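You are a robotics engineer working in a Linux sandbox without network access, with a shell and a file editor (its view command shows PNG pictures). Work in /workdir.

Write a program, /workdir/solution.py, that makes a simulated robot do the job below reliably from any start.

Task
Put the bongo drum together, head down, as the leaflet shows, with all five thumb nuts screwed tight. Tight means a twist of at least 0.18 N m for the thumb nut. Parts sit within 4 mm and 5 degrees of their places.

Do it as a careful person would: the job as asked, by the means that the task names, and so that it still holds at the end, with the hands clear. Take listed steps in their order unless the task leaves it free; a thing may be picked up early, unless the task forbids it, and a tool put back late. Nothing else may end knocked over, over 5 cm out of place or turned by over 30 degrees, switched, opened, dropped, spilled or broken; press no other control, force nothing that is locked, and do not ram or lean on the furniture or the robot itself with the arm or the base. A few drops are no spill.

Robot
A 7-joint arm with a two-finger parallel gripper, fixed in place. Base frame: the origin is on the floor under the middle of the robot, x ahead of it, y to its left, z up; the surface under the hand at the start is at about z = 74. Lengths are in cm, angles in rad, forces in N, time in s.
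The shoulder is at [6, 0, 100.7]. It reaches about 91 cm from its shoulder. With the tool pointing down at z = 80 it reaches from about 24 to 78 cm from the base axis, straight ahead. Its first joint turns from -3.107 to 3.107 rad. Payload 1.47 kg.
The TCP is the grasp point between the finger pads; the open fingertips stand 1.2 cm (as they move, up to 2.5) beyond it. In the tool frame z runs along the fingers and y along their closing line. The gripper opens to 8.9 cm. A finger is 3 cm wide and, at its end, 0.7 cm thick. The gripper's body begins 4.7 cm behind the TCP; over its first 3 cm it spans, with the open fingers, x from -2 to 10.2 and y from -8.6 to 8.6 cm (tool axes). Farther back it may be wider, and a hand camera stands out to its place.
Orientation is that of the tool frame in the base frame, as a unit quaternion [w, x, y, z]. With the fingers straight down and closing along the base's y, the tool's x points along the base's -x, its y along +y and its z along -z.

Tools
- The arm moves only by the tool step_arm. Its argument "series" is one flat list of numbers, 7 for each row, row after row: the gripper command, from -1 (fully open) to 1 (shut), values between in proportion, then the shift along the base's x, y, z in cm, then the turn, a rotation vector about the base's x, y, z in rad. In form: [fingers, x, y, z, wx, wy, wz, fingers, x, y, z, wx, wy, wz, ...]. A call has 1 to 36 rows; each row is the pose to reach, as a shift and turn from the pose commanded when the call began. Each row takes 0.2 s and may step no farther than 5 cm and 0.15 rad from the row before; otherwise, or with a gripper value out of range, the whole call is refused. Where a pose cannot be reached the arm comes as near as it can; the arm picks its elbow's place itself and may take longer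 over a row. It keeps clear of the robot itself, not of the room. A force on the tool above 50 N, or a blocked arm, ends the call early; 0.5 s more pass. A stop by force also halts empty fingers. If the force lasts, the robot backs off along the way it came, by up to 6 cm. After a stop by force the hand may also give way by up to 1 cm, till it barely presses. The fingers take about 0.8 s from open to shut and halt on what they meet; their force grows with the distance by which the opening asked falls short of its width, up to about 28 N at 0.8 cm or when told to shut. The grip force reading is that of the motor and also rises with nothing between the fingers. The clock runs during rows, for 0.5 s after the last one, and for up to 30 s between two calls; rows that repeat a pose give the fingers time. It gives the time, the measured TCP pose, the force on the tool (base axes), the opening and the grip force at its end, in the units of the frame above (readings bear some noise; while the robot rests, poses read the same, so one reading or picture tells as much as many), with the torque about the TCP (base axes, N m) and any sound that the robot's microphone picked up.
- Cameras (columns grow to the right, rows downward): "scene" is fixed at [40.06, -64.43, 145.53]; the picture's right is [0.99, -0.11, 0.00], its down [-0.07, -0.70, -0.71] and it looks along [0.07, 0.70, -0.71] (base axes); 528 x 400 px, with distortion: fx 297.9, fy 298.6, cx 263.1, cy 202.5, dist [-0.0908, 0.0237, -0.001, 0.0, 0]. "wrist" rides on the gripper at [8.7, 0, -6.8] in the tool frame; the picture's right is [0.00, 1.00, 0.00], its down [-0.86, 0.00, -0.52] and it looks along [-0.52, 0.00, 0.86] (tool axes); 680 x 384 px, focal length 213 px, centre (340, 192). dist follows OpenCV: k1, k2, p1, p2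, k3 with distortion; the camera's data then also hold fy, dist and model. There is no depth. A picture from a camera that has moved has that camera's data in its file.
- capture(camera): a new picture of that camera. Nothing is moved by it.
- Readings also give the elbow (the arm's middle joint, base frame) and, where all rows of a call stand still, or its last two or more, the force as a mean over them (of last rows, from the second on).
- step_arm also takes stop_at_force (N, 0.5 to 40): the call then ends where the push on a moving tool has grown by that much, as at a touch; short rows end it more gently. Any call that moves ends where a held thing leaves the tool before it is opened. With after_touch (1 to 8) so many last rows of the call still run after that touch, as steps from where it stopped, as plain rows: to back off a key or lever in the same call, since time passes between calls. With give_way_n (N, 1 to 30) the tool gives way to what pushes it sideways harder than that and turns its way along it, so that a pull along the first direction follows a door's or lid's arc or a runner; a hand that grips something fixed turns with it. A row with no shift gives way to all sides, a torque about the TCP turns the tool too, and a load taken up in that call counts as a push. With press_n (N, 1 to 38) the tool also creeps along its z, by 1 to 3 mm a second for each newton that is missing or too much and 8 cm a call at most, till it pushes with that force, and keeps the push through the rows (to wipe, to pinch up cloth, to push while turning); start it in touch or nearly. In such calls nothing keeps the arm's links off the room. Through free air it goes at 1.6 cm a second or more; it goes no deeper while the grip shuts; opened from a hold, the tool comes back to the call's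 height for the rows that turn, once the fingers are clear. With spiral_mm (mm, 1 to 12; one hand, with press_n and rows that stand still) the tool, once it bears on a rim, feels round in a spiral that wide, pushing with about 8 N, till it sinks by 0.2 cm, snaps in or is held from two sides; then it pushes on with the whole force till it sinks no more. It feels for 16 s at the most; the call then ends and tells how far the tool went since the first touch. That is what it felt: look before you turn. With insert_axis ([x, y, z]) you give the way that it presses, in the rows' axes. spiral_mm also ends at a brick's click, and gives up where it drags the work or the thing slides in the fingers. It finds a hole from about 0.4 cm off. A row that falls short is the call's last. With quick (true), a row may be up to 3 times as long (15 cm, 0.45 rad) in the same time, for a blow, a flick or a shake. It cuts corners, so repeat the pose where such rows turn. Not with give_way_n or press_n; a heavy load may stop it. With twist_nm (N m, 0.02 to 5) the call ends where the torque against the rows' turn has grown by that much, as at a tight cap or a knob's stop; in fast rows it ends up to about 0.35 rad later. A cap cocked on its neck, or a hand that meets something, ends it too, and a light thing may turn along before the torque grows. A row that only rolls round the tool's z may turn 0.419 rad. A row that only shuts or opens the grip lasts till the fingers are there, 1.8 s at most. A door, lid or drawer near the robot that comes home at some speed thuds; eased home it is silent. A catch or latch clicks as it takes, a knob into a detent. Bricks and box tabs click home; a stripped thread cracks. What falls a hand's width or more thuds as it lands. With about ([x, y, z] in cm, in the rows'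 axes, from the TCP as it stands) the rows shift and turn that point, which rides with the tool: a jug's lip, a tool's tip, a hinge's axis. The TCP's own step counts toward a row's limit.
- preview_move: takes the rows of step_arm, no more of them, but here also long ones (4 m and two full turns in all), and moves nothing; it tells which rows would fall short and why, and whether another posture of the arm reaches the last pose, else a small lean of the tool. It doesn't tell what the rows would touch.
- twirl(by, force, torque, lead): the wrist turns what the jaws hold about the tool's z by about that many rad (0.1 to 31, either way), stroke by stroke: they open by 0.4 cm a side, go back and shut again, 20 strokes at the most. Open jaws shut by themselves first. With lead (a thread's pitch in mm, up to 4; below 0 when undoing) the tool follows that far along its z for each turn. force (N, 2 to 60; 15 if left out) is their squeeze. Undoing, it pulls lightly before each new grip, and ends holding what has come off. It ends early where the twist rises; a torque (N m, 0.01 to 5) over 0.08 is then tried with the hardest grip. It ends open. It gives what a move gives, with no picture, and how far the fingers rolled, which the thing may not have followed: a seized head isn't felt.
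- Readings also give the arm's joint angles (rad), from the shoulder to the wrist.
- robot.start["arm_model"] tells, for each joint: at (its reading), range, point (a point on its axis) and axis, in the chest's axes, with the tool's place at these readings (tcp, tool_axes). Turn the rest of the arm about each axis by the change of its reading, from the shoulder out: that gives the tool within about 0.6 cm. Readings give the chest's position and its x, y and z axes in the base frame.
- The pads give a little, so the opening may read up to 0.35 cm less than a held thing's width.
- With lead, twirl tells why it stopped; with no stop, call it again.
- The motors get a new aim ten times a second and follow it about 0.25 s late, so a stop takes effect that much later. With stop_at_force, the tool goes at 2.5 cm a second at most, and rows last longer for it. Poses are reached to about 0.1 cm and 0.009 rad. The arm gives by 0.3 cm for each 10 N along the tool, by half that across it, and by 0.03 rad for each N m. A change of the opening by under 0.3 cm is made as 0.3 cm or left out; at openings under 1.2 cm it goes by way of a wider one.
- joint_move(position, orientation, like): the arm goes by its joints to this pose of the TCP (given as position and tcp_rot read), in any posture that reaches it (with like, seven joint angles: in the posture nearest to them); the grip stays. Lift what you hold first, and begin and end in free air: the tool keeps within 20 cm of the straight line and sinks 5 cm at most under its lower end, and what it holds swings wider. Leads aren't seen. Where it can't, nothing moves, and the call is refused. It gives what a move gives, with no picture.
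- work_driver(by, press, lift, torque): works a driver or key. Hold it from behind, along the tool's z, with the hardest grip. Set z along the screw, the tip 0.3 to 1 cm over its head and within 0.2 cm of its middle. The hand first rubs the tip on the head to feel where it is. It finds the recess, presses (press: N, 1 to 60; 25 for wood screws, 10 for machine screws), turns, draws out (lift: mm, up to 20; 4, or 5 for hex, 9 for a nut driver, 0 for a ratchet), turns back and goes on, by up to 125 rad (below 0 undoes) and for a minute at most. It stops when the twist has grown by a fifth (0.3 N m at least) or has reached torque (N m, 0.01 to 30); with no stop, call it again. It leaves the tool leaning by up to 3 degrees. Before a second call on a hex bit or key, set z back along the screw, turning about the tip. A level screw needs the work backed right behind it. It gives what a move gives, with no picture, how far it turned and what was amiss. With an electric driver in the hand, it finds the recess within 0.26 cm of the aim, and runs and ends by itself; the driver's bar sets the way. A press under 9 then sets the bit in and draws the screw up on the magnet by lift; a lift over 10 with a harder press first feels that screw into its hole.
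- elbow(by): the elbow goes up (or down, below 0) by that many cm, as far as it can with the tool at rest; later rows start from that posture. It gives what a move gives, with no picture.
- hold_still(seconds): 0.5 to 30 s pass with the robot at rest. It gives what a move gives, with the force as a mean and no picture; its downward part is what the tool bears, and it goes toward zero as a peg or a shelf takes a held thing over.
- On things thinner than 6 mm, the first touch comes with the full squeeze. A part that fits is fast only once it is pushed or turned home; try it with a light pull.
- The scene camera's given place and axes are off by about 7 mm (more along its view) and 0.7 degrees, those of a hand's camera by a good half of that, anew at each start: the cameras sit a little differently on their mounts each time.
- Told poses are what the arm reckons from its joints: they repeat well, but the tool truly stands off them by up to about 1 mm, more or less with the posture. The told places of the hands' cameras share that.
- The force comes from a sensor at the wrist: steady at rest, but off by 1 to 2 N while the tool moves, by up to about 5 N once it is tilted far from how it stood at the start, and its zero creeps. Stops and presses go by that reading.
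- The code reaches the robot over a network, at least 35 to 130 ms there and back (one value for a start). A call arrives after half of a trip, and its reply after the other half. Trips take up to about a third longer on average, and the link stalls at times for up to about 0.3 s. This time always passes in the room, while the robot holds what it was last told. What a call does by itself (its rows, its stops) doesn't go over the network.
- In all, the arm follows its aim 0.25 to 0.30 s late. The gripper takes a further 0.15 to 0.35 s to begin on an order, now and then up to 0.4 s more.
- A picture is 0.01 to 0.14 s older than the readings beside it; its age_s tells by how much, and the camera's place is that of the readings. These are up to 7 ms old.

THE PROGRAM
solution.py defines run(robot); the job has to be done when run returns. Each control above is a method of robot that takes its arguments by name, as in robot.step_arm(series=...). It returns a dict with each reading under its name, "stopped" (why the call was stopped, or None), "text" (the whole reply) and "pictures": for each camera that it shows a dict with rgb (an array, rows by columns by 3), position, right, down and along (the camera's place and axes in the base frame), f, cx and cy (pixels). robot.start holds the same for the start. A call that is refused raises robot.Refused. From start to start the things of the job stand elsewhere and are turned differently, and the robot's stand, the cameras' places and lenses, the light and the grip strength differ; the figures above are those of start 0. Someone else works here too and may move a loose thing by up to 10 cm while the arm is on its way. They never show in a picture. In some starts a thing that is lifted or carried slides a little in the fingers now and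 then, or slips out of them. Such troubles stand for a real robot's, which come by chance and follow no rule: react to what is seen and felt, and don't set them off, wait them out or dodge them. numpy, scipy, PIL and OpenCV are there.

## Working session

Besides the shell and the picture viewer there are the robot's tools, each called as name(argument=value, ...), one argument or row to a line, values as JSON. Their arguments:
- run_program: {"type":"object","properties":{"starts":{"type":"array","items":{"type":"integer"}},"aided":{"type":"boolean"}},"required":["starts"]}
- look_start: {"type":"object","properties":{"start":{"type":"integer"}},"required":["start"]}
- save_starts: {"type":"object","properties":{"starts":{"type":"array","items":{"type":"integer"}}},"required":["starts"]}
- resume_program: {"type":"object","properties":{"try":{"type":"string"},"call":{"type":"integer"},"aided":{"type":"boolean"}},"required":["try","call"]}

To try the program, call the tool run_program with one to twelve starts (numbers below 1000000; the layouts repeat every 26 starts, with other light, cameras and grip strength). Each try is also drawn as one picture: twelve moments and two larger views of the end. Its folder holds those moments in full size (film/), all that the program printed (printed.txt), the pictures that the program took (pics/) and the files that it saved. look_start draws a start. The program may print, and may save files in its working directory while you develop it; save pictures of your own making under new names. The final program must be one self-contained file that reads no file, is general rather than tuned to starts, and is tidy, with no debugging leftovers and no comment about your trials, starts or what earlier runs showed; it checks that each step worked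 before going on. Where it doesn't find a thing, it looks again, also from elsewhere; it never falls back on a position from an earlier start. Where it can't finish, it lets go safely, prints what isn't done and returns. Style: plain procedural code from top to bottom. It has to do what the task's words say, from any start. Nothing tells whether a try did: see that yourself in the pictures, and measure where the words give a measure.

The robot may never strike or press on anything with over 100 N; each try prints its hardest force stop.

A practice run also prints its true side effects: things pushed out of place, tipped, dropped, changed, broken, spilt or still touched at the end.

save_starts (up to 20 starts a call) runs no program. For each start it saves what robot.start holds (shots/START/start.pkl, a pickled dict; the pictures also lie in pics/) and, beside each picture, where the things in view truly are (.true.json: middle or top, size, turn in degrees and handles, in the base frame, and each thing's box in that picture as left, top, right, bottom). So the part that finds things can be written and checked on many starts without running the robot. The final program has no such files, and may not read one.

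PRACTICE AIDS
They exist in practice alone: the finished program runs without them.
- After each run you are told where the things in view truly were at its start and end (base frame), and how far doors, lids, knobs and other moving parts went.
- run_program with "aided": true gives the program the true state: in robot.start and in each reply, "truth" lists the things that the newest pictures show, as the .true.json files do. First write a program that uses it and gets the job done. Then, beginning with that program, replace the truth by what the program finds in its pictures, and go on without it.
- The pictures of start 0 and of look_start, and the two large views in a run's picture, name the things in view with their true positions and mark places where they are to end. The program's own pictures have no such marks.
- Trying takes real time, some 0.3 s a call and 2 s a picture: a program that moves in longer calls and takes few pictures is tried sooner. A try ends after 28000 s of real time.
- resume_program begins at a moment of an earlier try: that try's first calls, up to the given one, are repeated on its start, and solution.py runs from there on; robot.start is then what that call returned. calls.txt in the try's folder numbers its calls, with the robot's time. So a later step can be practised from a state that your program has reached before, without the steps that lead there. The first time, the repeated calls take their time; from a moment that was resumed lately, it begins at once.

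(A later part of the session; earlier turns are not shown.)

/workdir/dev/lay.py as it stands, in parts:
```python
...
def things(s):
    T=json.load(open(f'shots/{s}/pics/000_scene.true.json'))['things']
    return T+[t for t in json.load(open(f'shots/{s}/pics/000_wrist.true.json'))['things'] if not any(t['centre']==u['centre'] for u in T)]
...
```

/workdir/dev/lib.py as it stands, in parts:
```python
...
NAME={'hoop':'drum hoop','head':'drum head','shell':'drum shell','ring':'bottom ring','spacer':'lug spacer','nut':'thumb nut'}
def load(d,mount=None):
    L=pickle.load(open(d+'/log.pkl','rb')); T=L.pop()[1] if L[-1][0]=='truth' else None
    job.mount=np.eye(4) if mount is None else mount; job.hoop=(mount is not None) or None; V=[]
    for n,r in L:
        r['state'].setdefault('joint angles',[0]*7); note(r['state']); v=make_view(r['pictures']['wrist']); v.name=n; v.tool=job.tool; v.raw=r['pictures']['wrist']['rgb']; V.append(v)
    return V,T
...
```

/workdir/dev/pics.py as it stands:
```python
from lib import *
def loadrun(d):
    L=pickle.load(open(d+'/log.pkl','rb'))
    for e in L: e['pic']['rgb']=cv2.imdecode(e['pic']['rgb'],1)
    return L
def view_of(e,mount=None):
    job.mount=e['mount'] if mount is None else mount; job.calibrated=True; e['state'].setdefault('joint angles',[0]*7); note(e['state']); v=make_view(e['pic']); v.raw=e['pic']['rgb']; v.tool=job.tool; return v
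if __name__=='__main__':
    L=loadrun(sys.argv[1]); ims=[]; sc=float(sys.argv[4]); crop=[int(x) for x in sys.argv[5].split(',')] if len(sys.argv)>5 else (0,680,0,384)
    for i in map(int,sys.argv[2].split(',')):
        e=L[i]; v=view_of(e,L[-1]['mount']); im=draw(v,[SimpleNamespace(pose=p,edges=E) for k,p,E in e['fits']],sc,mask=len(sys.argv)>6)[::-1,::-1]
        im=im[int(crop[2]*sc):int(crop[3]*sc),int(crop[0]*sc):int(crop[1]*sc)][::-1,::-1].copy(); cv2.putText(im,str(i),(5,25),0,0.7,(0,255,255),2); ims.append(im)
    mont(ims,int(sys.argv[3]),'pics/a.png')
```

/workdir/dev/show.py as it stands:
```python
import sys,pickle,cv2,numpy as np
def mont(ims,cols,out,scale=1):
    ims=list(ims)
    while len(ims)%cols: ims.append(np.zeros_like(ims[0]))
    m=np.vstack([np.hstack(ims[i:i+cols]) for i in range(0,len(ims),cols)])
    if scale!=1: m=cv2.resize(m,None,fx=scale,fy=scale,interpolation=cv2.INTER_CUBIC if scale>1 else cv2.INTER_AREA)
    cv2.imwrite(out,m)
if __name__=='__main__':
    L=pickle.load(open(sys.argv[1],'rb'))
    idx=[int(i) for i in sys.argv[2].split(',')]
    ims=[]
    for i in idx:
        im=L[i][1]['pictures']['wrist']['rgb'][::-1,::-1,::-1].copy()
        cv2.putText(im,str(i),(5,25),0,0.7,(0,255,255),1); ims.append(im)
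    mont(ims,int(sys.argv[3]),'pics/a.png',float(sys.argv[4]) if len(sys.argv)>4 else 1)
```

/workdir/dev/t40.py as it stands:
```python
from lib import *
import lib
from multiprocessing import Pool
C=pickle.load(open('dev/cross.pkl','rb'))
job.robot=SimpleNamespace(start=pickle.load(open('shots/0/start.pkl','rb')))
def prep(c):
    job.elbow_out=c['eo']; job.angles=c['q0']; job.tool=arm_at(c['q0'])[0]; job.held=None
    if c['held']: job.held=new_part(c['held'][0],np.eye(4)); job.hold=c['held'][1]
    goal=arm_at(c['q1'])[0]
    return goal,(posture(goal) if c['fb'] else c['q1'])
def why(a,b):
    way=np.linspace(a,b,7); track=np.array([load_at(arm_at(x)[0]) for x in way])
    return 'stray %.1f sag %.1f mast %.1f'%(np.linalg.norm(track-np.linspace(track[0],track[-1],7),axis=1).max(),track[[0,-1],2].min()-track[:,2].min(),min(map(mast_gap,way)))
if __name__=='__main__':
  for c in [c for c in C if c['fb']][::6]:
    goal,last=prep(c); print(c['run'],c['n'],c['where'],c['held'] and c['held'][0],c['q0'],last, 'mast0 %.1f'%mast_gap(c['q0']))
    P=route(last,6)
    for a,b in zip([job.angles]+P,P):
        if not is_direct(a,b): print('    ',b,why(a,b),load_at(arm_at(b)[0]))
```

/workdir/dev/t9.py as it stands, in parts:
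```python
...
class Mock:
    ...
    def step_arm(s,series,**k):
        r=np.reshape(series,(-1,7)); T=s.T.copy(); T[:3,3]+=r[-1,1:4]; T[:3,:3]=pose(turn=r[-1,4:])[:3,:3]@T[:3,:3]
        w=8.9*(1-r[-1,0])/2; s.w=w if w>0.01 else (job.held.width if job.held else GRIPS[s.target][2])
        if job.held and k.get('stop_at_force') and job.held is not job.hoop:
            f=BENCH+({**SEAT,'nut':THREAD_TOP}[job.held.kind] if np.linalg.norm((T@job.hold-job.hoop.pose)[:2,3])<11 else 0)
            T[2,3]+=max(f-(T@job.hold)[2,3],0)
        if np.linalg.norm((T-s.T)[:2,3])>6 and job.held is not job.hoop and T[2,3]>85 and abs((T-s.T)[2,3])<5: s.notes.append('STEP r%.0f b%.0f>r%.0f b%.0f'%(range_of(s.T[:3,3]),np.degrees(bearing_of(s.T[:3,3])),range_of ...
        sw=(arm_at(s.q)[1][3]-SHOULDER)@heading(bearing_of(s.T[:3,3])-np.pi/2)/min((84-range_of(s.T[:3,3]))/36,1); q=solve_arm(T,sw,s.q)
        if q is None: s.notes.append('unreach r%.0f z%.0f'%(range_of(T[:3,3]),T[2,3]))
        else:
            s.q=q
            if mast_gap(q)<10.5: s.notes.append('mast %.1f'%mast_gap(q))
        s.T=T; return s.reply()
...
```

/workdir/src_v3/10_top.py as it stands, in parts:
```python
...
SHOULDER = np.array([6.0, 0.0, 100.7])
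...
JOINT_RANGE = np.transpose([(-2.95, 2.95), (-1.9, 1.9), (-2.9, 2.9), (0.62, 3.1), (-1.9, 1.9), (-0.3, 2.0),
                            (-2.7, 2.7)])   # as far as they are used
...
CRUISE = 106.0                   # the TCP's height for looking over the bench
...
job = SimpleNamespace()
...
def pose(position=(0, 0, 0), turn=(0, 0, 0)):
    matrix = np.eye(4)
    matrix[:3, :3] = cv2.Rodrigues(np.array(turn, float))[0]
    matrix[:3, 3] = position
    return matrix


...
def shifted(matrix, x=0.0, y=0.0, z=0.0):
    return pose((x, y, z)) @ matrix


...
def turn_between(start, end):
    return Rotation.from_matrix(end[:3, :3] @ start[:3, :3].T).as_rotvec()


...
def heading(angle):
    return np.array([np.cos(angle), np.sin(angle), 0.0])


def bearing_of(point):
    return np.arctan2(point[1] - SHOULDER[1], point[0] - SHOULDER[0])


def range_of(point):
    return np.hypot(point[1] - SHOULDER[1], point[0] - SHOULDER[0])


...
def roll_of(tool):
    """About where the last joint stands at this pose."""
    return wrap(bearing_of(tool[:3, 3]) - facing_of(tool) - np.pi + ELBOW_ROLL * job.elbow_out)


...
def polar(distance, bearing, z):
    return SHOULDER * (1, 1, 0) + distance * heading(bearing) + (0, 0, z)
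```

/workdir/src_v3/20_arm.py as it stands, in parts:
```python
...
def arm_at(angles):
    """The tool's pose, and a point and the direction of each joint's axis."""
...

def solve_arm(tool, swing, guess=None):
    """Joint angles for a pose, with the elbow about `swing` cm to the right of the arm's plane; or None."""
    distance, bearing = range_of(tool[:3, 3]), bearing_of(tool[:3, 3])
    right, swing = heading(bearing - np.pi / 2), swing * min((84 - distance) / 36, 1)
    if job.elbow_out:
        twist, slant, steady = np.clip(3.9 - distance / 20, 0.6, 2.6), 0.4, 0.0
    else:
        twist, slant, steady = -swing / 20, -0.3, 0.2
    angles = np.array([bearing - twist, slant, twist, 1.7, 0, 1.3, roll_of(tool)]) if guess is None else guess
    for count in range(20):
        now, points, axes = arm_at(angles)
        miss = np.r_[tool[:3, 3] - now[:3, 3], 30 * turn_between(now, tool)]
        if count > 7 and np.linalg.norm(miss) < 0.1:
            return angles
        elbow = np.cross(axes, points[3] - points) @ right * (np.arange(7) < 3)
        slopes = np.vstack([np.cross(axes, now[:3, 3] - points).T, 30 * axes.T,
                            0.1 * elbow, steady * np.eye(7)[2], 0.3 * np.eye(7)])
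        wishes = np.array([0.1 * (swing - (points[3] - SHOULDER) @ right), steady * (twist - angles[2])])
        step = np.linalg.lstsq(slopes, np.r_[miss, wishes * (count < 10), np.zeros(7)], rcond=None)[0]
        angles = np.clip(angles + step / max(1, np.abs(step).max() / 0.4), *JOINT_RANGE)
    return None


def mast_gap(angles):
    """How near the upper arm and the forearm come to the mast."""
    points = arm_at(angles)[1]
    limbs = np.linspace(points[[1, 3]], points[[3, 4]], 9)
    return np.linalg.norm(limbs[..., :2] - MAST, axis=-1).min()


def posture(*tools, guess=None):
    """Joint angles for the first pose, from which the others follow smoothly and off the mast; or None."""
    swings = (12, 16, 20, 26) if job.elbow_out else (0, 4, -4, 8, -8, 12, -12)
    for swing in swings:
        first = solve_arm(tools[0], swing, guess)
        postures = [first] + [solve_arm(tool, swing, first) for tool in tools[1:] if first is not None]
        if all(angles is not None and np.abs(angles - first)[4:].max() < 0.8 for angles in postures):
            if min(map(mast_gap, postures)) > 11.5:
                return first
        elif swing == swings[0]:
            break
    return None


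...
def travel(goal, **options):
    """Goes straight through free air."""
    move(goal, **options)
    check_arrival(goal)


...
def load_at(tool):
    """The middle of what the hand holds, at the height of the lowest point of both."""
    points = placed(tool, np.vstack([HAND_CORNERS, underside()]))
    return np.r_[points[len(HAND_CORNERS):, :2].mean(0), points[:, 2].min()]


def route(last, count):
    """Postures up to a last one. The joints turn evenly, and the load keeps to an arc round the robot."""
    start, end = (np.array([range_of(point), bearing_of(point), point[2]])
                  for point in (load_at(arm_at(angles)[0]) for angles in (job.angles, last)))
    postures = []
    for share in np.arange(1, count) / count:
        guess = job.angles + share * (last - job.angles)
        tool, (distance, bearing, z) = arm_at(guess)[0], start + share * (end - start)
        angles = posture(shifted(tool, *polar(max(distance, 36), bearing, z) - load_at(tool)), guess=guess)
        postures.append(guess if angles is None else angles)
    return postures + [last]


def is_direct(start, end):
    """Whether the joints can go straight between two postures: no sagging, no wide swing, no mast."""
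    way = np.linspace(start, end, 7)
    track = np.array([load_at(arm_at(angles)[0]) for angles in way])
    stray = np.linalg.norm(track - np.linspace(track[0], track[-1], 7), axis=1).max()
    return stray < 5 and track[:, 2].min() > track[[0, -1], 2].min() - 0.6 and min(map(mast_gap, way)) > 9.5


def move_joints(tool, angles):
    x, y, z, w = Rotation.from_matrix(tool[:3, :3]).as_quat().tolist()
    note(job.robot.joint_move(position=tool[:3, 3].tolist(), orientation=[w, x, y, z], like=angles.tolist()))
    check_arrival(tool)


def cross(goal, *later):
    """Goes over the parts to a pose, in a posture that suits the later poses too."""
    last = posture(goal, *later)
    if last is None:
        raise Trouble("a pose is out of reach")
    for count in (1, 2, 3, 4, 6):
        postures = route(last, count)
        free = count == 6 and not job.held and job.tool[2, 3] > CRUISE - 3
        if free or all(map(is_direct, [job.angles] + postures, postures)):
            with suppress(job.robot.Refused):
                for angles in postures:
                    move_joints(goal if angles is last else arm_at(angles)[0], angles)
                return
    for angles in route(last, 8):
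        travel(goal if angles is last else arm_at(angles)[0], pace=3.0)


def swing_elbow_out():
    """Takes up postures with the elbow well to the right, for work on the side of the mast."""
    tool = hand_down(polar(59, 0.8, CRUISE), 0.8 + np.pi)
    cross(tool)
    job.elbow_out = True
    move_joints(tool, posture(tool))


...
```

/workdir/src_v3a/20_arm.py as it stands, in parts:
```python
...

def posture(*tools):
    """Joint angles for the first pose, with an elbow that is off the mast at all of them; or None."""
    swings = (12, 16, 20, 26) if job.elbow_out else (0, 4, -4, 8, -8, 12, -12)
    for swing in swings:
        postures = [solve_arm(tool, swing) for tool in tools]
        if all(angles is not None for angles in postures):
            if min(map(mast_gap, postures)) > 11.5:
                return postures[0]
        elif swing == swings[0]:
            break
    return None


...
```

```bash
cd /workdir && python - <<'E'
import re
p='src/20_arm.py'; s=open(p).read()
old=s[s.index('def solve_arm'):s.index('def mast_gap')]
new='''def solve_arm(tool, guess=None, swing=None):
    """Joint angles for a pose, or None. With `swing`, the elbow is about that far right of the arm's plane."""
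    distance, bearing = range_of(tool[:3, 3]), bearing_of(tool[:3, 3])
    right, aside = heading(bearing - np.pi / 2), (swing or 0) * min((84 - distance) / 36, 1)
    if job.elbow_out:
        twist, slant, steady = np.clip(3.9 - distance / 20, 0.6, 2.6), 0.4, 0.0
    else:
        twist, slant, steady = -aside / 20, -0.3, 0.2
    angles = np.array([bearing - twist, slant, twist, 1.7, 0, 1.3, roll_of(tool)]) if guess is None else guess
    for count in range(20):
        now, points, axes = arm_at(angles)
        miss = np.r_[tool[:3, 3] - now[:3, 3], 30 * turn_between(now, tool)]
        if count > 7 and np.linalg.norm(miss) < 0.1:
            return angles
        elbow = np.cross(axes, points[3] - points) @ right * (np.arange(7) < 3)
        slopes = np.vstack([np.cross(axes, now[:3, 3] - points).T, 30 * axes.T,
                            0.1 * elbow, steady * np.eye(7)[2], 0.3 * np.eye(7)])
        wishes = np.array([0.1 * (aside - (points[3] - SHOULDER) @ right), steady * (twist - angles[2])])
        wishes *= count < 10 and swing is not None
        step = np.linalg.lstsq(slopes, np.r_[miss, wishes, np.zeros(7)], rcond=None)[0]
        angles = np.clip(angles + step / max(1, np.abs(step).max() / 0.4), *JOINT_RANGE)
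    return None


'''
s=s.replace(old,new)
s=s.replace('def posture(*tools, guess=None):','def posture(*tools):')
s=s.replace('first = solve_arm(tools[0], swing, guess)','first = solve_arm(tools[0], None, swing)').replace('[solve_arm(tool, swing, first) for','[solve_arm(tool, first, swing) for')
old=s[s.index('def route'):s.index('def is_direct')]
new='''def route(last, count):
    """Poses and postures on the way to a last one: the joints turn evenly, the load keeps to an arc."""
    start, end = (np.array([range_of(point), bearing_of(point), point[2]])
                  for point in (load_at(arm_at(angles)[0]) for angles in (job.angles, last)))
    stops = []
    for share in np.arange(1, count) / count:
        guess = job.angles + share * (last - job.angles)
        tool, (distance, bearing, z) = arm_at(guess)[0], start + share * (end - start)
        tool = shifted(tool, *polar(max(distance, 36), bearing, z) - load_at(tool))
        angles = solve_arm(tool, guess)
        if angles is not None:
            stops.append((tool, angles))
    return stops


'''
s=s.replace(old,new)
old=s[s.index('    for count in (1, 2, 3, 4, 6):'):s.index('def swing_elbow_out')]
new='''    for count in (1, 2, 3, 4, 6, 9):
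        stops = route(last, count) + [(goal, last)]
        postures = [job.angles] + [angles for _, angles in stops]
        free = count == 9 and not job.held and job.tool[2, 3] > CRUISE - 3
        if free or all(map(is_direct, postures, postures[1:])):
            with suppress(job.robot.Refused):
                for tool, angles in stops:
                    move_joints(tool, angles)
                return
    for tool, _ in route(last, 8) + [(goal, last)]:
        travel(tool, pace=3.0)


'''
s=s.replace(old,new)
open(p,'w').write(s)
E
sed -i 's/q=solve_arm(T,sw,s.q)/q=solve_arm(T,s.q,sw)/' dev/t9.py; grep -n "solve_arm\|guess=" src/*.py dev/t9.py dev/t30.py dev/t28.py
cat > dev/t41.py <<'E'
from t40 import *
def one(c):
    goal,last=prep(c)
    if last is None: return None
    for n in (1,2,3,4,6,9):
        P=[a for _,a in route(last,n)]+[last]
        if len(P)<n: print('missing',c['run'],c['n'],n,len(P))
        if all(map(is_direct,[job.angles]+P,P)): return n
    print(c['run'],c['n'],c['where'],c['held'] and c['held'][0],c['q0'],last, 'mast0 %.1f'%mast_gap(c['q0']))
    print('   tilts',[round(np.degrees(np.arccos(-t[2,2]))) for t,_ in route(last,8)],[round(load_at(t)[2],1) for t,_ in route(last,8)])
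    return 0
if __name__=='__main__':
    from collections import Counter
    with Pool(2) as p: R=p.map(one,C,20)
    print(Counter(R))
E
python dev/t41.py
```

```text
src/20_arm.py:20:def solve_arm(tool, guess=None, swing=None):
src/20_arm.py:55:        first = solve_arm(tools[0], None, swing)
src/20_arm.py:56:        postures = [first] + [solve_arm(tool, first, swing) for tool in tools[1:] if first is not None]
src/20_arm.py:137:        angles = solve_arm(tool, guess)
dev/t9.py:29:        sw=(arm_at(s.q)[1][3]-SHOULDER)@heading(bearing_of(s.T[:3,3])-np.pi/2)/min((84-range_of(s.T[:3,3]))/36,1); q=solve_arm(T,s.q,sw)
019_start10 70 ng>carry>cross>travel>move head [ 0.87 -0.53  0.76  2.43  0.48  1.03 -0.61] [-0.262  0.434  1.621  2.052 -0.554  1.05   0.661] mast0 6.9
   tilts [2, 4, 7, 8, 7, 5, 3] [np.float64(93.3), np.float64(93.2), np.float64(93.2), np.float64(93.1), np.float64(93.1), np.float64(93.0), np.float64(93.0)]
019_start7 518 wn>carry>cross>travel>move nut [ 0.92 -0.79  0.69  2.58  0.56  1.2  -0.81] [-0.492  0.444  1.705  2.1   -0.463  1.065 -0.084] mast0 6.4
   tilts [4, 11, 15, 17, 15, 11, 4] [np.float64(93.3), np.float64(93.3), np.float64(93.2), np.float64(93.2), np.float64(93.2), np.float64(93.1), np.float64(93.1)]
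019_start7 557 wn>carry>cross>travel>move nut [ 0.88 -0.47  0.77  2.38  0.36  1.13 -0.76] [-0.384  0.456  1.629  2.036 -0.499  1.157 -0.055] mast0 7.1
   tilts [5, 9, 12, 12, 11, 9, 4] [np.float64(93.3), np.float64(93.3), np.float64(93.3), np.float64(93.3), np.float64(93.2), np.float64(93.2), np.float64(93.2)]
019_start3 430 ng>carry>cross>travel>move nut [ 0.61 -0.75  0.74  2.53  0.5   1.26 -1.17] [ 0.577  0.47   1.234  1.806 -0.467  1.197 -0.079] mast0 8.4
   tilts [6, 9, 11, 12, 10, 8, 4] [np.float64(93.1), np.float64(93.1), np.float64(93.1), np.float64(93.1), np.float64(93.1), np.float64(93.1), np.float64(93.1)]
019_start5 96 ng>carry>cross>travel>move head [ 1.04 -0.52  0.68  2.45  0.42  1.01 -0.5 ] [-0.118  0.477  1.67   2.005 -0.607  1.328  2.44 ] mast0 6.6
   tilts [2, 8, 13, 15, 16, 14, 11] [np.float64(93.4), np.float64(93.4), np.float64(93.4), np.float64(93.4), np.float64(93.4), np.float64(93.4), np.float64(93.4)]
Counter({1: 1608, 2: 152, 3: 54, 4: 13, 6: 6, 0: 5, 9: 2})
```

```bash
cd /workdir && dev/lg 019_start24 338 410 170 | grep -v "cross>travel\|ws_round>cross" | cut -c1-170
```

```text
338 fit_nut>bring>line_up>move t 760.9 [-0.97, 64.28, 94.33] F [-0.5, 0.5, -0.6] w 2.68 q [1.22, 0.77, 0.77, 1.18, -0.52, 1.36, -0.2] 
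339 PIC 97 >bring>line_up>check_hold>look
 fit nut @2 1 at [-0.96 64.31 91.66] tilt [-0.2 0.1] d [-0.01 0.03 -0.] [-0.1 0. -0.] agree [0.75 58.] hold [-0. 0.03 2.67]
 fitW hoop 1 at [3.94 55.04 74.] tilt [0. -0.] d [0.01 -0.01 -0.] [0. -0. 0.] agree [0.73 212.]
340 fit_nut>bring>line_up>move t 762.2 [-0.82, 64.19, 93.98] F [-0.4, 0.5, -0.8] w 2.68 q [1.21, 0.77, 0.77, 1.2, -0.52, 1.35, -0.2] 
341 >lower_onto>feel_down>move <3.0N> t 763.8 [-0.88, 64.16, 92.42] F [-0.5, 0.1, 0.2] w 2.68 q [1.2, 0.78, 0.77, 1.24, -0.52, 1.31, -0.2] stopped in row 5: TOUCH 
342 twirl fit_nut>screw_tight {'by': 31, 'force': 15, 'torque': 0.26, 'lead': 1.25} t 828.6 [-0.89, 64.21, 92.28] F [-0.3, 0.4, -0.2] w 4.03 q [1.63, 0.65, 0.06, 1.25, -0
343 twirl fit_nut>screw_tight {'by': 31, 'force': 15, 'torque': 0.26, 'lead': 1.25} t 889.2 [-0.81, 64.14, 92.29] F [-0.1, 0.6, 0.2] w 3.92 q [1.65, 0.63, 0.04, 1.28, -0.
344 twirl fit_nut>screw_tight {'by': 31, 'force': 15, 'torque': 0.26, 'lead': 1.25} t 914.0 [-1.16, 64.22, 92.34] F [0.0, 0.8, 0.2] w 3.92 q [1.56, 0.65, 0.18, 1.27, -0.1
345 ut>screw_tight>set_fingers t 915.3 [-1.16, 64.22, 92.34] F [-0.1, 0.8, 0.1] w 4.45 q [1.56, 0.65, 0.18, 1.27, -0.11, 1.22, 1.96] 
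346 iews_round>rise>go_up>move t 916.5 [-1.12, 64.19, 96.02] F [-0.1, 0.5, 0.3] w 4.45 q [1.56, 0.63, 0.18, 1.19, -0.11, 1.31, 1.95] 
355 PIC 98 >measure_drum>views_round>look
364 PIC 99 >measure_drum>views_round>look
373 PIC 100 >measure_drum>views_round>look
 fitW hoop 3 at [3.87 55.09 74.] tilt [0. -0.] d [-0.07 0.05 0.] [0. -0. 0.2] agree [0.62 1365.]
 fitW hoop 3 at [3.86 55.1 74.] tilt [0. -0.] d [-0. 0.01 -0.] [0. -0. 0.] agree [0.62 1364.]
 fitW nut @0 3 at [13.16 50.42 88.99] tilt [0. -0.] d [-0.03 -0.08 0.09] [0. -0. 0.] agree [0.83 95.]
 fitW spacer @1 3 at [11.21 62.55 88.12] tilt [0. -0.] d [0.09 -0. 0.12] [0. 0. 0.] agree [0.65 141.]
 fitW nut @2 3 at [-0.92 64.25 89.05] tilt [0. -0.] d [0.06 -0.05 0.15] [0. 0. 0.] agree [0.81 114.]
 fitW spacer @3 3 at [-6.41 53.43 87.97] tilt [0. -0.] d [-0.02 0.09 -0.03] [-0. -0. 0.] agree [0.06 141.]
375 PIC 101 inspect>views_round>look
377 PIC 102 inspect>views_round>look
 fitW spacer @3 2 at [-6.24 53.38 87.97] tilt [0. -0.] d [0.14 0.04 -0.03] [0. 0. 0.] agree [0.12 92.]
 fitW spacer @4 3 at [2.36 44.81 88.08] tilt [0. -0.] d [-0.01 0.01 0.08] [0. -0. 0.] agree [0.66 89.]
TROUBLE the spacer isn't on the drum inspect
===== ('recover',) after call 377 real 2174
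378 recover>set_fingers t 963.5 [-6.38, 53.36, 95.98] F [-0.2, 0.6, 0.3] w 4.45 q [0.91, 0.48, 1.07, 1.71, -0.44, 1.23, 1.42] 
380 PIC 103 recover>views_round>look
382 PIC 104 recover>views_round>look
384 PIC 105 recover>views_round>look
386 PIC 106 recover>views_round>look
388 PIC 107 >measure_drum>views_round>look
390 PIC 108 >measure_drum>views_round>look
392 PIC 109 >measure_drum>views_round>look
 fitW hoop 3 at [3.84 55.05 74.] tilt [0. -0.] d [-0.02 -0.05 0.] [0. 0. -0.1] agree [0.7 1298.]
 fitW nut @0 3 at [13.14 50.38 88.98] tilt [0. -0.] d [-0.02 -0.05 0.08] [0. -0. 0.] agree [0.82 95.]
 fitW spacer @1 3 at [11.19 62.5 88.06] tilt [0. -0.] d [0.08 0.02 0.06] [0. 0. -0.] agree [0.6 142.]
 fitW nut @2 3 at [-0.91 64.24 88.97] tilt [0. -0.] d [0.08 -0.01 0.07] [0. 0. 0.] agree [0.79 119.]
 fitW spacer @4 3 at [2.37 44.77 88.04] tilt [0. -0.] d [0.04 0.02 0.04] [0. -0. -0.] agree [0.71 89.]
 fitW standing spacer 7 at [-15.93 36.04 74.] tilt [-0. 0.] d [0.15 -0.12 0.] [-0. -0. 18.7] agree [0.64 286.]
 fitW standing spacer 7 at [-15.92 36.04 74.] tilt [-0. 0.] d [0.16 -0.13 -0.] [-0. -0. -2.8] agree [0.64 284.]
 fitW standing spacer 7 at [-15.91 36.03 74.] tilt [-0. -0.] d [0.17 -0.13 -0.] [0. -0. -24.] agree [0.64 286.]
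 fitW standing spacer 7 at [-15.94 36.07 74.] tilt [0. -0.] d [0.14 -0.09 0.] [0. 0. 24.8] agree [0.47 292.]
 fitW nut 2 at [42.08 34.39 74.] tilt [0. 0.] d [0. 0. 0.] [0. 0. 0.] agree [0. 0.]
 fitW standing nut 1 at [47.87 33.47 74.] tilt [0. 0.] d [0. 0. 0.] [0. 0. 0.] agree [0. 0.]
 fitW standing nut 1 at [47.87 33.47 74.] tilt [0. 0.] d [0. -0. 0.] [0. 0. 0.] agree [0. 0.]
 fitW standing nut 1 at [47.87 33.47 74.] tilt [0. 0.] d [0. 0. 0.] [0. 0. -0.] agree [0. 0.]
 fitW standing nut 1 at [47.87 33.47 74.] tilt [0. 0.] d [0. 0. 0.] [0. 0. 0.] agree [0. 0.]
 fitW standing nut 1 at [47.87 33.47 74.] tilt [0. 0.] d [0. -0. 0.] [0. 0. -0.] agree [0. 0.]
 fitW standing nut 1 at [47.87 33.47 74.] tilt [0. 0.] d [0. 0. 0.] [0. 0. -0.] agree [0. 0.]
 fitW standing nut 1 at [47.87 33.47 74.] tilt [0. 0.] d [0. 0. 0.] [0. 0. 0.] agree [0. 0.]
 fitW standing nut 1 at [47.87 33.47 74.] tilt [0. 0.] d [0. 0. 0.] [0. 0. 0.] agree [0. 0.]
 fitW standing nut 1 at [47.87 33.47 74.] tilt [0. 0.] d [-0. 0. 0.] [0. 0. 0.] agree [0. 0.]
 fitW standing nut 1 at [47.87 33.47 74.] tilt [0. 0.] d [0. 0. 0.] [0. 0. 0.] agree [0. 0.]
 fitW standing nut 1 at [47.87 33.47 74.] tilt [0. 0.] d [0. 0. 0.] [0. 0. -0.] agree [0. 0.]
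 fitW standing nut 1 at [47.87 33.47 74.] tilt [0. 0.] d [-0. -0. 0.] [0. 0. 0.] agree [0. 0.]
 fitW standing nut 1 at [47.87 33.47 74.] tilt [0. 0.] d [-0. 0. 0.] [0. 0. -0.] agree [0. 0.]
 fitW standing nut 1 at [47.87 33.47 74.] tilt [0. 0.] d [-0. 0. 0.] [0. 0. 0.] agree [0. 0.]
 fitW standing nut 1 at [47.87 33.47 74.] tilt [0. 0.] d [0. 0. 0.] [0. 0. 0.] agree [0. 0.]
 fitW standing nut 1 at [47.87 33.47 74.] tilt [0. 0.] d [0. 0. 0.] [0. 0. -0.] agree [0. 0.]
===== ('fit_spacer', 3) after call 392 real 2226
393 >take>close_on>set_fingers t 1012.9 [3.82, 55.11, 95.98] F [-0.2, 0.3, 0.0] w 3.83 q [0.73, 0.5, 1.09, 1.69, -0.47, 1.24, 1.95] 
394 joint close_on>cross>move_joints t 1015.4 [-8.0, 46.71, 96.11] F [-0.2, 0.4, 0.4] w 3.83 q [0.58, 0.44, 1.44, 1.92, -0.41, 1.22, 0.44] 
395 joint close_on>cross>move_joints t 1017.7 [-15.89, 36.06, 96.19] F [-0.3, 0.5, 0.1] w 3.83 q [0.42, 0.61, 1.91, 2.18, -0.61, 1.25, -0.89] 
396 >take>close_on>travel>move <8N> t 1024.7 [-15.99, 36.02, 80.87] F [-0.4, 0.3, 0.3] w 3.83 q [0.76, 0.59, 1.37, 2.36, -0.82, 0.84, -0.78] 
397 PIC 110 tch>take>close_on>confirm>look
 fitW standing spacer 1 at [-16.04 36. 74.] tilt [-0. 0.] d [-0.12 -0.03 -0.] [-0. 0. 0.7] agree [0.77 72.]
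398 g>fetch>take>close_on>move t 1026.0 [-15.97, 35.99, 79.81] F [-0.6, 0.7, 0.4] w 3.83 q [0.8, 0.61, 1.32, 2.35, -0.84, 0.83, -0.78] 
399 ke>close_on>feel_down>move <4.0N> t 1028.0 [-16.04, 36.04, 76.83] F [-0.4, 0.6, 0.3] w 3.83 q [0.9, 0.64, 1.19, 2.35, -0.93, 0.76, -0.73] 
400 >take>close_on>set_fingers t 1029.6 [-16.04, 36.03, 76.83] F [-0.3, 0.3, 0.0] w 1.84 q [0.9, 0.64, 1.19, 2.35, -0.93, 0.76, -0.73] 
401 acer>bring>fetch>take>move t 1031.0 [-16.11, 36.02, 80.82] F [-0.3, 0.4, -0.1] w 1.84 q [0.77, 0.58, 1.36, 2.36, -0.82, 0.84, -0.8] 
402 >set_down>carry>go_up>move t 1033.4 [-16.07, 35.99, 96.89] F [-0.4, 0.2, 0.1] w 1.84 q [0.4, 0.59, 1.92, 2.17, -0.58, 1.25, -0.92] 
403 joint wn>carry>cross>move_joints t 1034.7 [-10.99, 40.12, 96.95] F [-0.4, 0.1, 0.1] w 1.84 q [0.44, 0.44, 1.62, 1.99, -0.26, 1.32, -1.23] 
404 joint wn>carry>cross>move_joints t 1035.9 [-5.15, 43.35, 96.84] F [-0.2, 0.3, -0.1] w 1.84 q [0.55, 0.45, 1.31, 1.84, -0.08, 1.42, -1.42] 
405 joint wn>carry>cross>move_joints t 1037.0 [1.35, 45.48, 96.74] F [-0.9, 0.3, 0.1] w 1.84 q [0.55, 0.48, 1.08, 1.75, 0.09, 1.49, -1.58] 
406 joint wn>carry>cross>move_joints t 1038.0 [8.16, 46.53, 96.5] F [-0.8, 0.1, -0.1] w 1.84 q [0.48, 0.48, 0.92, 1.74, 0.28, 1.49, -1.76] 
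407 joint wn>carry>cross>move_joints t 1039.1 [15.07, 46.34, 96.34] F [-0.5, 0.5, 0.1] w 1.84 q [0.32, 0.46, 0.84, 1.79, 0.46, 1.46, -1.94] 
408 joint wn>carry>cross>move_joints t 1040.1 [21.89, 44.97, 95.92] F [-0.6, 0.2, -0.5] w 1.84 q [0.11, 0.42, 0.83, 1.9, 0.63, 1.37, -2.15] 
409 _over>set_down>travel>move <5N> t 1047.1 [21.98, 44.99, 80.57] F [-0.5, 0.5, -0.2] w 1.84 q [0.23, 0.74, 0.72, 1.94, 0.51, 1.09, -2.29] 
410 er>set_down>feel_down>move <3.0N> t 1049.8 [21.94, 44.97, 76.62] F [-0.2, 0.0, 0.6] w 1.84 q [0.26, 0.83, 0.68, 1.92, 0.48, 1.03, -2.32] stopped in row 11: TOUCH 
```

```bash
cd /workdir && dev/lg 019_start24 342 344 520; dev/lg 019_start3 256 310 170 | grep -v "cross>travel\|ws_round>cross\|fitW standing\|PIC" | cut -c1-170
```

```text
342 twirl fit_nut>screw_tight {'by': 31, 'force': 15, 'torque': 0.26, 'lead': 1.25} t 828.6 [-0.89, 64.21, 92.28] F [-0.3, 0.4, -0.2] w 4.03 q [1.63, 0.65, 0.06, 1.25, -0.03, 1.24, 2.71] {'heard': 'thud', 'fingers rolled': 18.85, 'strokes': 7}
343 twirl fit_nut>screw_tight {'by': 31, 'force': 15, 'torque': 0.26, 'lead': 1.25} t 889.2 [-0.81, 64.14, 92.29] F [-0.1, 0.6, 0.2] w 3.92 q [1.65, 0.63, 0.04, 1.28, -0.02, 1.2, 2.72] {'fingers rolled': 15.708, 'strokes': 6}
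344 twirl fit_nut>screw_tight {'by': 31, 'force': 15, 'torque': 0.26, 'lead': 1.25} t 914.0 [-1.16, 64.22, 92.34] F [0.0, 0.8, 0.2] w 3.92 q [1.56, 0.65, 0.18, 1.27, -0.11, 1.22, 1.96] the twist at the wrist rose to the torque asked for {'fingers rolled': 2.583, 'strokes': 3}
 fitW spacer 1 at [44.11 27.64 74.] tilt [-0. -0.] d [0.09 0.01 -0.] [-0. 0. -0.] agree [0.86 74.]
257 g>fetch>take>close_on>move t 504.2 [44.12, 27.64, 79.6] F [0.4, 0.2, 0.0] w 3.78 q [-0.45, 0.61, 1.12, 2.18, -0.78, 0.83, -1.03] 
258 ke>close_on>feel_down>move <4.0N> t 506.4 [44.09, 27.67, 76.55] F [0.2, 0.2, 0.6] w 3.78 q [-0.38, 0.66, 1.03, 2.18, -0.85, 0.78, -0.98] 
259 >take>close_on>set_fingers t 507.9 [44.18, 27.69, 76.57] F [0.0, 0.1, 0.2] w 1.95 q [-0.38, 0.67, 1.02, 2.17, -0.85, 0.79, -0.98] 
260 acer>bring>fetch>take>move t 509.2 [44.16, 27.72, 80.6] F [0.3, 0.0, 0.0] w 1.95 q [-0.47, 0.61, 1.16, 2.17, -0.76, 0.86, -1.03] 
 fit spacer 1 at [44.15 27.72 78.02] tilt [0.3 -0.4] d [0. 0.01 -0.01] [0.4 0.3 -0.] agree [0.6 53.] hold [0.02 0.01 2.58]
262 cer>bring>carry>go_up>move t 511.4 [44.13, 27.66, 95.86] F [0.3, 0.0, 0.2] w 1.95 q [-0.81, 0.44, 1.6, 2.02, -0.48, 1.18, -1.21] 
263 joint ng>carry>cross>move_joints t 513.6 [7.26, 42.68, 95.87] F [0.0, -0.2, -0.2] w 1.95 q [-0.2, 0.46, 1.89, 2.17, -0.47, 1.18, -0.04] 
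 fit spacer @3 1 at [7.26 42.66 93.29] tilt [0.1 0.1] d [0. 0.01 -0.] [0. 0. -0.] agree [0.59 53.] hold [0.03 0.01 2.58]
 fitW hoop 1 at [13.44 51.1 74.] tilt [0. 0.] d [0.05 0.04 0.] [-0. 0. -0.1] agree [0.79 369.]
265 _spacer>bring>line_up>move t 515.0 [7.36, 42.76, 94.28] F [0.2, -0.2, 0.1] w 1.95 q [-0.18, 0.44, 1.85, 2.2, -0.47, 1.13, -0.03] 
 fit spacer @3 1 at [7.35 42.78 91.7] tilt [0. -0.] d [-0.01 0.03 -0.] [-0.1 -0. -0.] agree [0.53 52.] hold [0.06 0.01 2.58]
 fitW hoop 1 at [13.44 51.14 74.] tilt [0. 0.] d [0.01 0.04 -0.] [-0. 0. 0.] agree [0.8 311.]
267 _spacer>bring>line_up>move t 516.3 [7.24, 42.64, 93.73] F [0.1, 0.0, 0.3] w 1.95 q [-0.18, 0.44, 1.84, 2.21, -0.48, 1.12, -0.03] 
268 >lower_onto>feel_down>move <3.0N> t 517.5 [7.26, 42.72, 93.29] F [0.2, 0.2, -0.1] w 1.95 q [-0.17, 0.44, 1.82, 2.22, -0.48, 1.1, -0.04] stopped in row 3: TOUCH 
269 fit_spacer>lower_onto>move t 518.5 [7.25, 42.74, 93.92] F [-0.1, 0.3, -0.4] w 1.95 q [-0.18, 0.44, 1.84, 2.21, -0.48, 1.12, -0.03] 
 fit spacer @3 1 at [7.27 42.7 91.34] tilt [-0.2 0.6] d [0.03 -0.06 -0.] [-0.7 -0.3 0.] agree [0.61 53.] hold [-0.01 0.02 2.58]
 fitW hoop 1 at [13.45 51.13 74.] tilt [0. 0.] d [0.01 -0.01 0.] [0. -0. -0.] agree [0.81 301.]
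271 er>lower_onto>line_up>move t 519.8 [7.35, 42.68, 93.91] F [0.7, -0.1, 0.2] w 1.95 q [-0.19, 0.45, 1.86, 2.22, -0.48, 1.11, -0.02] 
272 >lower_onto>feel_down>move <4.0N> t 521.0 [7.35, 42.75, 93.29] F [0.5, -0.3, 0.0] w 1.95 q [-0.18, 0.44, 1.83, 2.22, -0.48, 1.09, -0.02] stopped in row 3: TOUCH 
273 fit_spacer>lower_onto {'press_n': 8, 'spiral_mm': 3, 'insert_axis': [0, 0, -1]} t 525.7 [7.28, 42.65, 90.61] F [0.3, -0.1, 0.4] w 1.95 q [-0.13, 0.42, 1.75, 2.27, -0.
elbow: [17.69, 3.69, 127.79]
joints allow a turn about the tool's z of: [3.316, -3.491]
the tool went since the first touch: [-0.05, -0.1, -2.68]
chest position: [0.0, -0.01, 100.71]
chest axes: [[1.0, 0.0, 0.0], [0.0, 1.0, 0.0], [0.0, 0.0, 1.0]]
stopped in row 2: it sank and bears again, or is held from two sides {'the tool went since the first touch': [-0.05, -0.1, -2.68]}
274 >lower_onto>feel_down>move <5.0N> t 526.7 [7.27, 42.68, 90.61] F [0.3, -0.2, -0.1] w 1.95 q [-0.12, 0.42, 1.75, 2.27, -0.49, 1.01, -0.03] stopped in row 2: TOUCH 
275 _spacer>let_go>set_fingers t 527.9 [7.27, 42.68, 90.61] F [0.0, -0.1, -0.4] w 3.17 q [-0.12, 0.42, 1.75, 2.27, -0.49, 1.01, -0.03] 
276 drum>views_round>rise>move t 529.1 [7.28, 42.74, 94.63] F [0.1, 0.3, 0.0] w 3.17 q [-0.2, 0.46, 1.87, 2.2, -0.48, 1.13, -0.02] 
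277 iews_round>rise>go_up>move t 530.1 [7.3, 42.65, 95.96] F [0.0, 0.1, -0.2] w 3.17 q [-0.22, 0.47, 1.91, 2.18, -0.48, 1.17, -0.02] 
 fitW hoop 3 at [13.34 51.07 74.] tilt [0. 0.] d [-0.12 -0.06 0.] [-0. 0. 0.2] agree [0.73 1337.]
 fitW spacer @0 3 at [23.17 54.26 88.01] tilt [0. 0.] d [-0.06 -0.02 0.01] [0. 0. -0.] agree [0.59 91.]
 fitW spacer @1 3 at [13.34 61.46 88.01] tilt [0. 0.] d [-0.01 -0.01 0.01] [-0. 0. 0.] agree [0.82 100.]
 fitW spacer @2 3 at [3.49 54.28 88.06] tilt [0. 0.] d [0.04 -0.02 0.06] [-0. -0. 0.] agree [0.73 142.]
 fitW spacer @3 3 at [7.21 42.67 88.07] tilt [0. 0.] d [-0.01 0.01 0.07] [-0. -0. -0.] agree [0.7 121.]
===== ('fit_spacer', 4) after call 283 real 1138
TROUBLE there's no way to take the spacer >fetch>take>close_on>plan_grip
===== ('recover',) after call 283 real 1141
284 recover>set_fingers t 548.2 [13.44, 51.13, 96.0] F [0.4, -0.4, 0.0] w 3.17 q [0.3, 0.47, 1.32, 1.84, -0.48, 1.21, -2.2] 
 fitW hoop 3 at [13.37 51.07 74.] tilt [0. 0.] d [0.03 0. 0.] [-0. 0. -0.] agree [0.72 1338.]
 fitW spacer @0 3 at [23.2 54.24 88.02] tilt [0. 0.] d [-0.06 -0.03 0.02] [0. 0. -0.] agree [0.63 92.]
 fitW spacer @1 3 at [13.36 61.45 88.01] tilt [0. 0.] d [-0.02 -0.02 0.01] [0. -0. 0.] agree [0.81 100.]
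 fitW spacer @2 3 at [3.53 54.3 88.03] tilt [0. 0.] d [0.05 -0. 0.03] [-0. 0. 0.] agree [0.65 142.]
 fitW spacer @3 3 at [7.23 42.66 88.05] tilt [0. 0.] d [-0.01 -0. 0.05] [-0. -0. -0.] agree [0.71 124.]
 fitW spacer 2 at [58.42 38.16 74.] tilt [0. 0.] d [0. 0. 0.] [0. 0. 0.] agree [0. 0.]
 fitW nut 4 at [56.44 50.84 74.] tilt [0. -0.] d [0.04 0.01 -0.] [0. 0. -0.] agree [0.84 155.]
 fitW nut 5 at [29.11 31.92 74.] tilt [0. 0.] d [-0.06 0.03 0.] [-0. 0. 0.] agree [0.89 80.]
 fitW nut 6 at [48.85 61.78 74.] tilt [0. -0.] d [0.01 -0.02 0.] [0. 0. 0.] agree [0.88 241.]
 fitW nut 5 at [29.99 24.07 74.] tilt [-0. 0.] d [-0.06 0.06 -0.] [-0. -0. -0.] agree [0.88 80.]
===== ('fit_spacer', 4) after call 301 real 1219
302 iews>sweep>rise>go_up>move t 603.1 [13.32, 51.05, 103.95] F [0.2, 0.0, 0.0] w 3.17 q [0.28, 0.42, 1.39, 1.66, -0.42, 1.41, -2.25] 
303 joint ws>sweep>cross>move_joints t 606.3 [42.37, 32.54, 104.93] F [-0.1, 0.1, -0.2] w 3.17 q [-0.63, 0.45, 1.63, 1.74, -0.44, 1.44, -0.15] 
304 joint ws>sweep>cross>move_joints t 609.5 [51.97, 1.41, 105.98] F [-0.1, 0.1, 0.2] w 3.17 q [-1.55, 0.44, 1.84, 1.83, -0.43, 1.45, 1.92] 
306 joint ws>sweep>cross>move_joints t 610.9 [48.69, 17.13, 105.94] F [0.3, -0.2, 0.0] w 3.17 q [-1.19, 0.44, 1.83, 1.83, -0.43, 1.45, 1.92] 
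308 joint ws>sweep>cross>move_joints t 612.4 [40.3, 30.71, 106.02] F [0.8, 0.2, 0.2] w 3.17 q [-0.85, 0.44, 1.84, 1.83, -0.42, 1.45, 1.92] 
310 joint ws>sweep>cross>move_joints t 614.5 [27.83, 40.45, 106.01] F [-0.2, -0.2, 0.3] w 3.17 q [-0.51, 0.44, 1.84, 1.83, -0.42, 1.45, 1.91] 
```

```bash
cd /workdir && cat > dev/t42.py <<'E'
from lib import *
from lay import things
import re
for d in sys.argv[1:]:
    f=sorted(glob.glob(d+'/state*.pkl'),key=lambda f:int(re.findall(r'(\d+).pkl',f)[0]))[0]; S=pickle.load(open(f,'rb')); L=pickle.load(open(d+'/log.pkl','rb'))
    T=[t for e in L[:30] for t in e['truth'] or []]+things(int(d.split('start')[1])%26)
    bad=[(p.kind,p.pose[:3,3],round(range_of(p.pose[:3,3]))) for p in S['loose'] if min(np.linalg.norm((p.pose[:3,3]-t['centre'])[:2]) for t in T if t['name']==NAME[p.kind])>1.5]
    print(d,len(S['loose']),bad)
E
python dev/t42.py runs/019_*; dev/lg 019_start3 330 345 170 | grep -v "cross>travel\|ws_round>cross\|fitW standing\|PIC" | cut -c1-170; cat dev/t32.py
```

```text
runs/019_start0 13 []
runs/019_start1 13 []
runs/019_start10 13 []
runs/019_start13 13 []
runs/019_start2 13 []
runs/019_start24 13 []
runs/019_start3 13 []
runs/019_start4 13 []
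runs/019_start5 13 []
runs/019_start7 13 []
runs/019_start8 13 []
runs/019_start9 12 []
330 joint ws>sweep>cross>move_joints t 634.8 [56.89, 10.74, 106.01] F [0.1, -0.1, 0.2] w 3.17 q [-0.9, 0.45, 1.4, 1.59, -0.45, 1.48, -1.25] 
 fitW spacer 6 at [58.4 38.16 74.] tilt [0. 0.] d [-0.02 0.01 0.] [-0. 0. 0.] agree [0.88 299.]
 fitW nut 7 at [8.61 31.22 74.] tilt [-0. -0.] d [0.07 0.01 0.] [0. -0. -0.] agree [0.94 393.]
 fitW nut 7 at [29.98 24.06 74.] tilt [0. 0.] d [-0. 0.01 -0.] [-0. 0. 0.] agree [0.94 391.]
 fitW nut 8 at [29.15 31.92 74.] tilt [-0. -0.] d [-0.06 0.07 -0.] [0. -0. 0.] agree [0.95 368.]
 fitW nut 3 at [48.79 61.72 74.] tilt [0. 0.] d [-0.02 0.01 -0.] [-0. 0. -0.] agree [0.92 159.]
 fitW nut 4 at [56.37 50.81 74.] tilt [0. 0.] d [-0.04 -0.01 0.] [-0. 0. 0.] agree [0.9 163.]
332 >take>close_on>set_fingers t 666.9 [56.88, 10.66, 106.01] F [-0.1, -0.2, -0.1] w 3.78 q [-0.91, 0.45, 1.41, 1.59, -0.45, 1.48, -1.26] 
333 joint close_on>cross>move_joints t 669.1 [58.4, 38.19, 95.92] F [-0.5, -0.3, 0.1] w 3.78 q [0.21, 0.77, 0.73, 1.11, -0.49, 1.42, -1.86] 
334 >take>close_on>travel>move <8N> t 676.1 [58.42, 38.12, 80.57] F [-0.4, 0.0, 0.0] w 3.78 q [0.19, 0.9, 0.65, 1.35, -0.57, 1.08, -1.79] 
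 fitW spacer 1 at [58.45 38.21 74.] tilt [0. 0.] d [0.04 0.05 0.] [-0. -0. -0.] agree [0.86 75.]
336 g>fetch>take>close_on>move t 677.3 [58.41, 38.26, 79.6] F [0.2, -0.4, -0.3] w 3.78 q [0.2, 0.92, 0.65, 1.35, -0.58, 1.07, -1.8] 
337 ke>close_on>feel_down>move <4.0N> t 679.5 [58.46, 38.18, 76.64] F [0.0, -0.5, 0.2] w 3.78 q [0.21, 0.96, 0.62, 1.35, -0.6, 1.02, -1.78] 
338 >take>close_on>set_fingers t 680.9 [58.46, 38.17, 76.64] F [0.1, -0.3, 0.1] w 1.89 q [0.21, 0.96, 0.62, 1.35, -0.6, 1.02, -1.78] 
339 acer>bring>fetch>take>move t 682.3 [58.45, 38.22, 80.57] F [0.0, -0.6, -0.1] w 1.89 q [0.2, 0.9, 0.65, 1.34, -0.56, 1.08, -1.79] 
 fit spacer 1 at [58.44 38.22 77.93] tilt [0.2 -0.1] d [0.02 -0.01 -0.] [0. 0.1 -0.] agree [0.59 51.] hold [0. 0. 2.64]
341 cer>bring>carry>go_up>move t 684.5 [58.47, 38.17, 96.0] F [-0.1, -0.2, -0.5] w 1.82 q [0.23, 0.76, 0.7, 1.11, -0.47, 1.42, -1.87] 
342 joint ng>carry>cross>move_joints t 686.3 [38.21, 44.19, 96.06] F [0.1, -0.2, 0.0] w 1.82 q [-0.01, 0.45, 1.07, 1.75, -0.3, 1.15, -1.05] 
343 joint ng>carry>cross>move_joints t 688.2 [19.44, 42.62, 96.0] F [0.0, -0.1, 0.0] w 1.82 q [-0.36, 0.45, 1.78, 2.11, -0.47, 1.17, -0.05] 
 fit spacer @4 1 at [19.46 42.35 93.38] tilt [0.1 0.6] d [0.04 -0.28 0.02] [-0.7 -0.1 0.] agree [0.64 50.] hold [-0.27 0.01 2.62]
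 fitW spacer @4 1 at [19.43 42.64 93.68] tilt [0.3 -1.1] d [0. 0.01 0.32] [1. 0.1 -0.] agree [0.67 50.] hold [0.02 0.01 2.32]
 fitW hoop 1 at [13.36 51.07 74.] tilt [0. 0.] d [-0. -0. -0.] [-0. 0. 0.1] agree [0.72 296.]
345 _spacer>bring>line_up>move t 689.7 [19.53, 42.7, 93.98] F [0.0, -0.4, -0.1] w 1.82 q [-0.3, 0.42, 1.7, 2.13, -0.47, 1.13, -0.06] 
# blob candidates + stance scores
from lib import *
from pics import view_of
import functools
@functools.lru_cache(2)
def LL(d): return pickle.load(open('runs/'+d+'/log.pkl','rb'))
def VV(d,idx):
    V=[]
    for i in idx:
        e=dict(LL(d)[i]); e['pic']=dict(e['pic'],rgb=cv2.imdecode(e['pic']['rgb'],1)); V.append(view_of(e)); V[-1].i=i
    return V
def seen(d,x,y,dmax=40):
    out=[]
    for i,e in enumerate(LL(d)):
        p=e['pic']; loc=np.array([p['right'],p['down'],p['along']])@(np.array([x,y,75])-p['position']); u=np.array([340,192])+213*loc[:2]/loc[2]
        if loc[2]>0 and np.linalg.norm(loc)<dmax and 10<u[0]<670 and 10<u[1]<374: out.append(i)
    return out
if __name__=='__main__':
    print(seen('017_start2',63.7,32.7,50))
    ims=[]
    for i in seen('017_start2',63.7,32.7,48)[-21:]:
        v=VV('017_start2',[i])[0]; px,loc=project(v,np.array([[63.7,32.7,74.8]]))
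        im=cv2.getRectSubPix(v.raw[:,:,::-1].copy(),(50,50),tuple(map(float,px[0]))); im=cv2.resize(im,None,fx=4,fy=4,interpolation=cv2.INTER_CUBIC)[::-1,::-1].copy()
        cv2.putText(im,'%d d%.0f'%(i,np.linalg.norm(loc)),(3,15),0,0.5,(0,255,255)); ims.append(im)
    mont(ims+[ims[0]*0]*(21-len(ims)),7,'pics/a.png')
```

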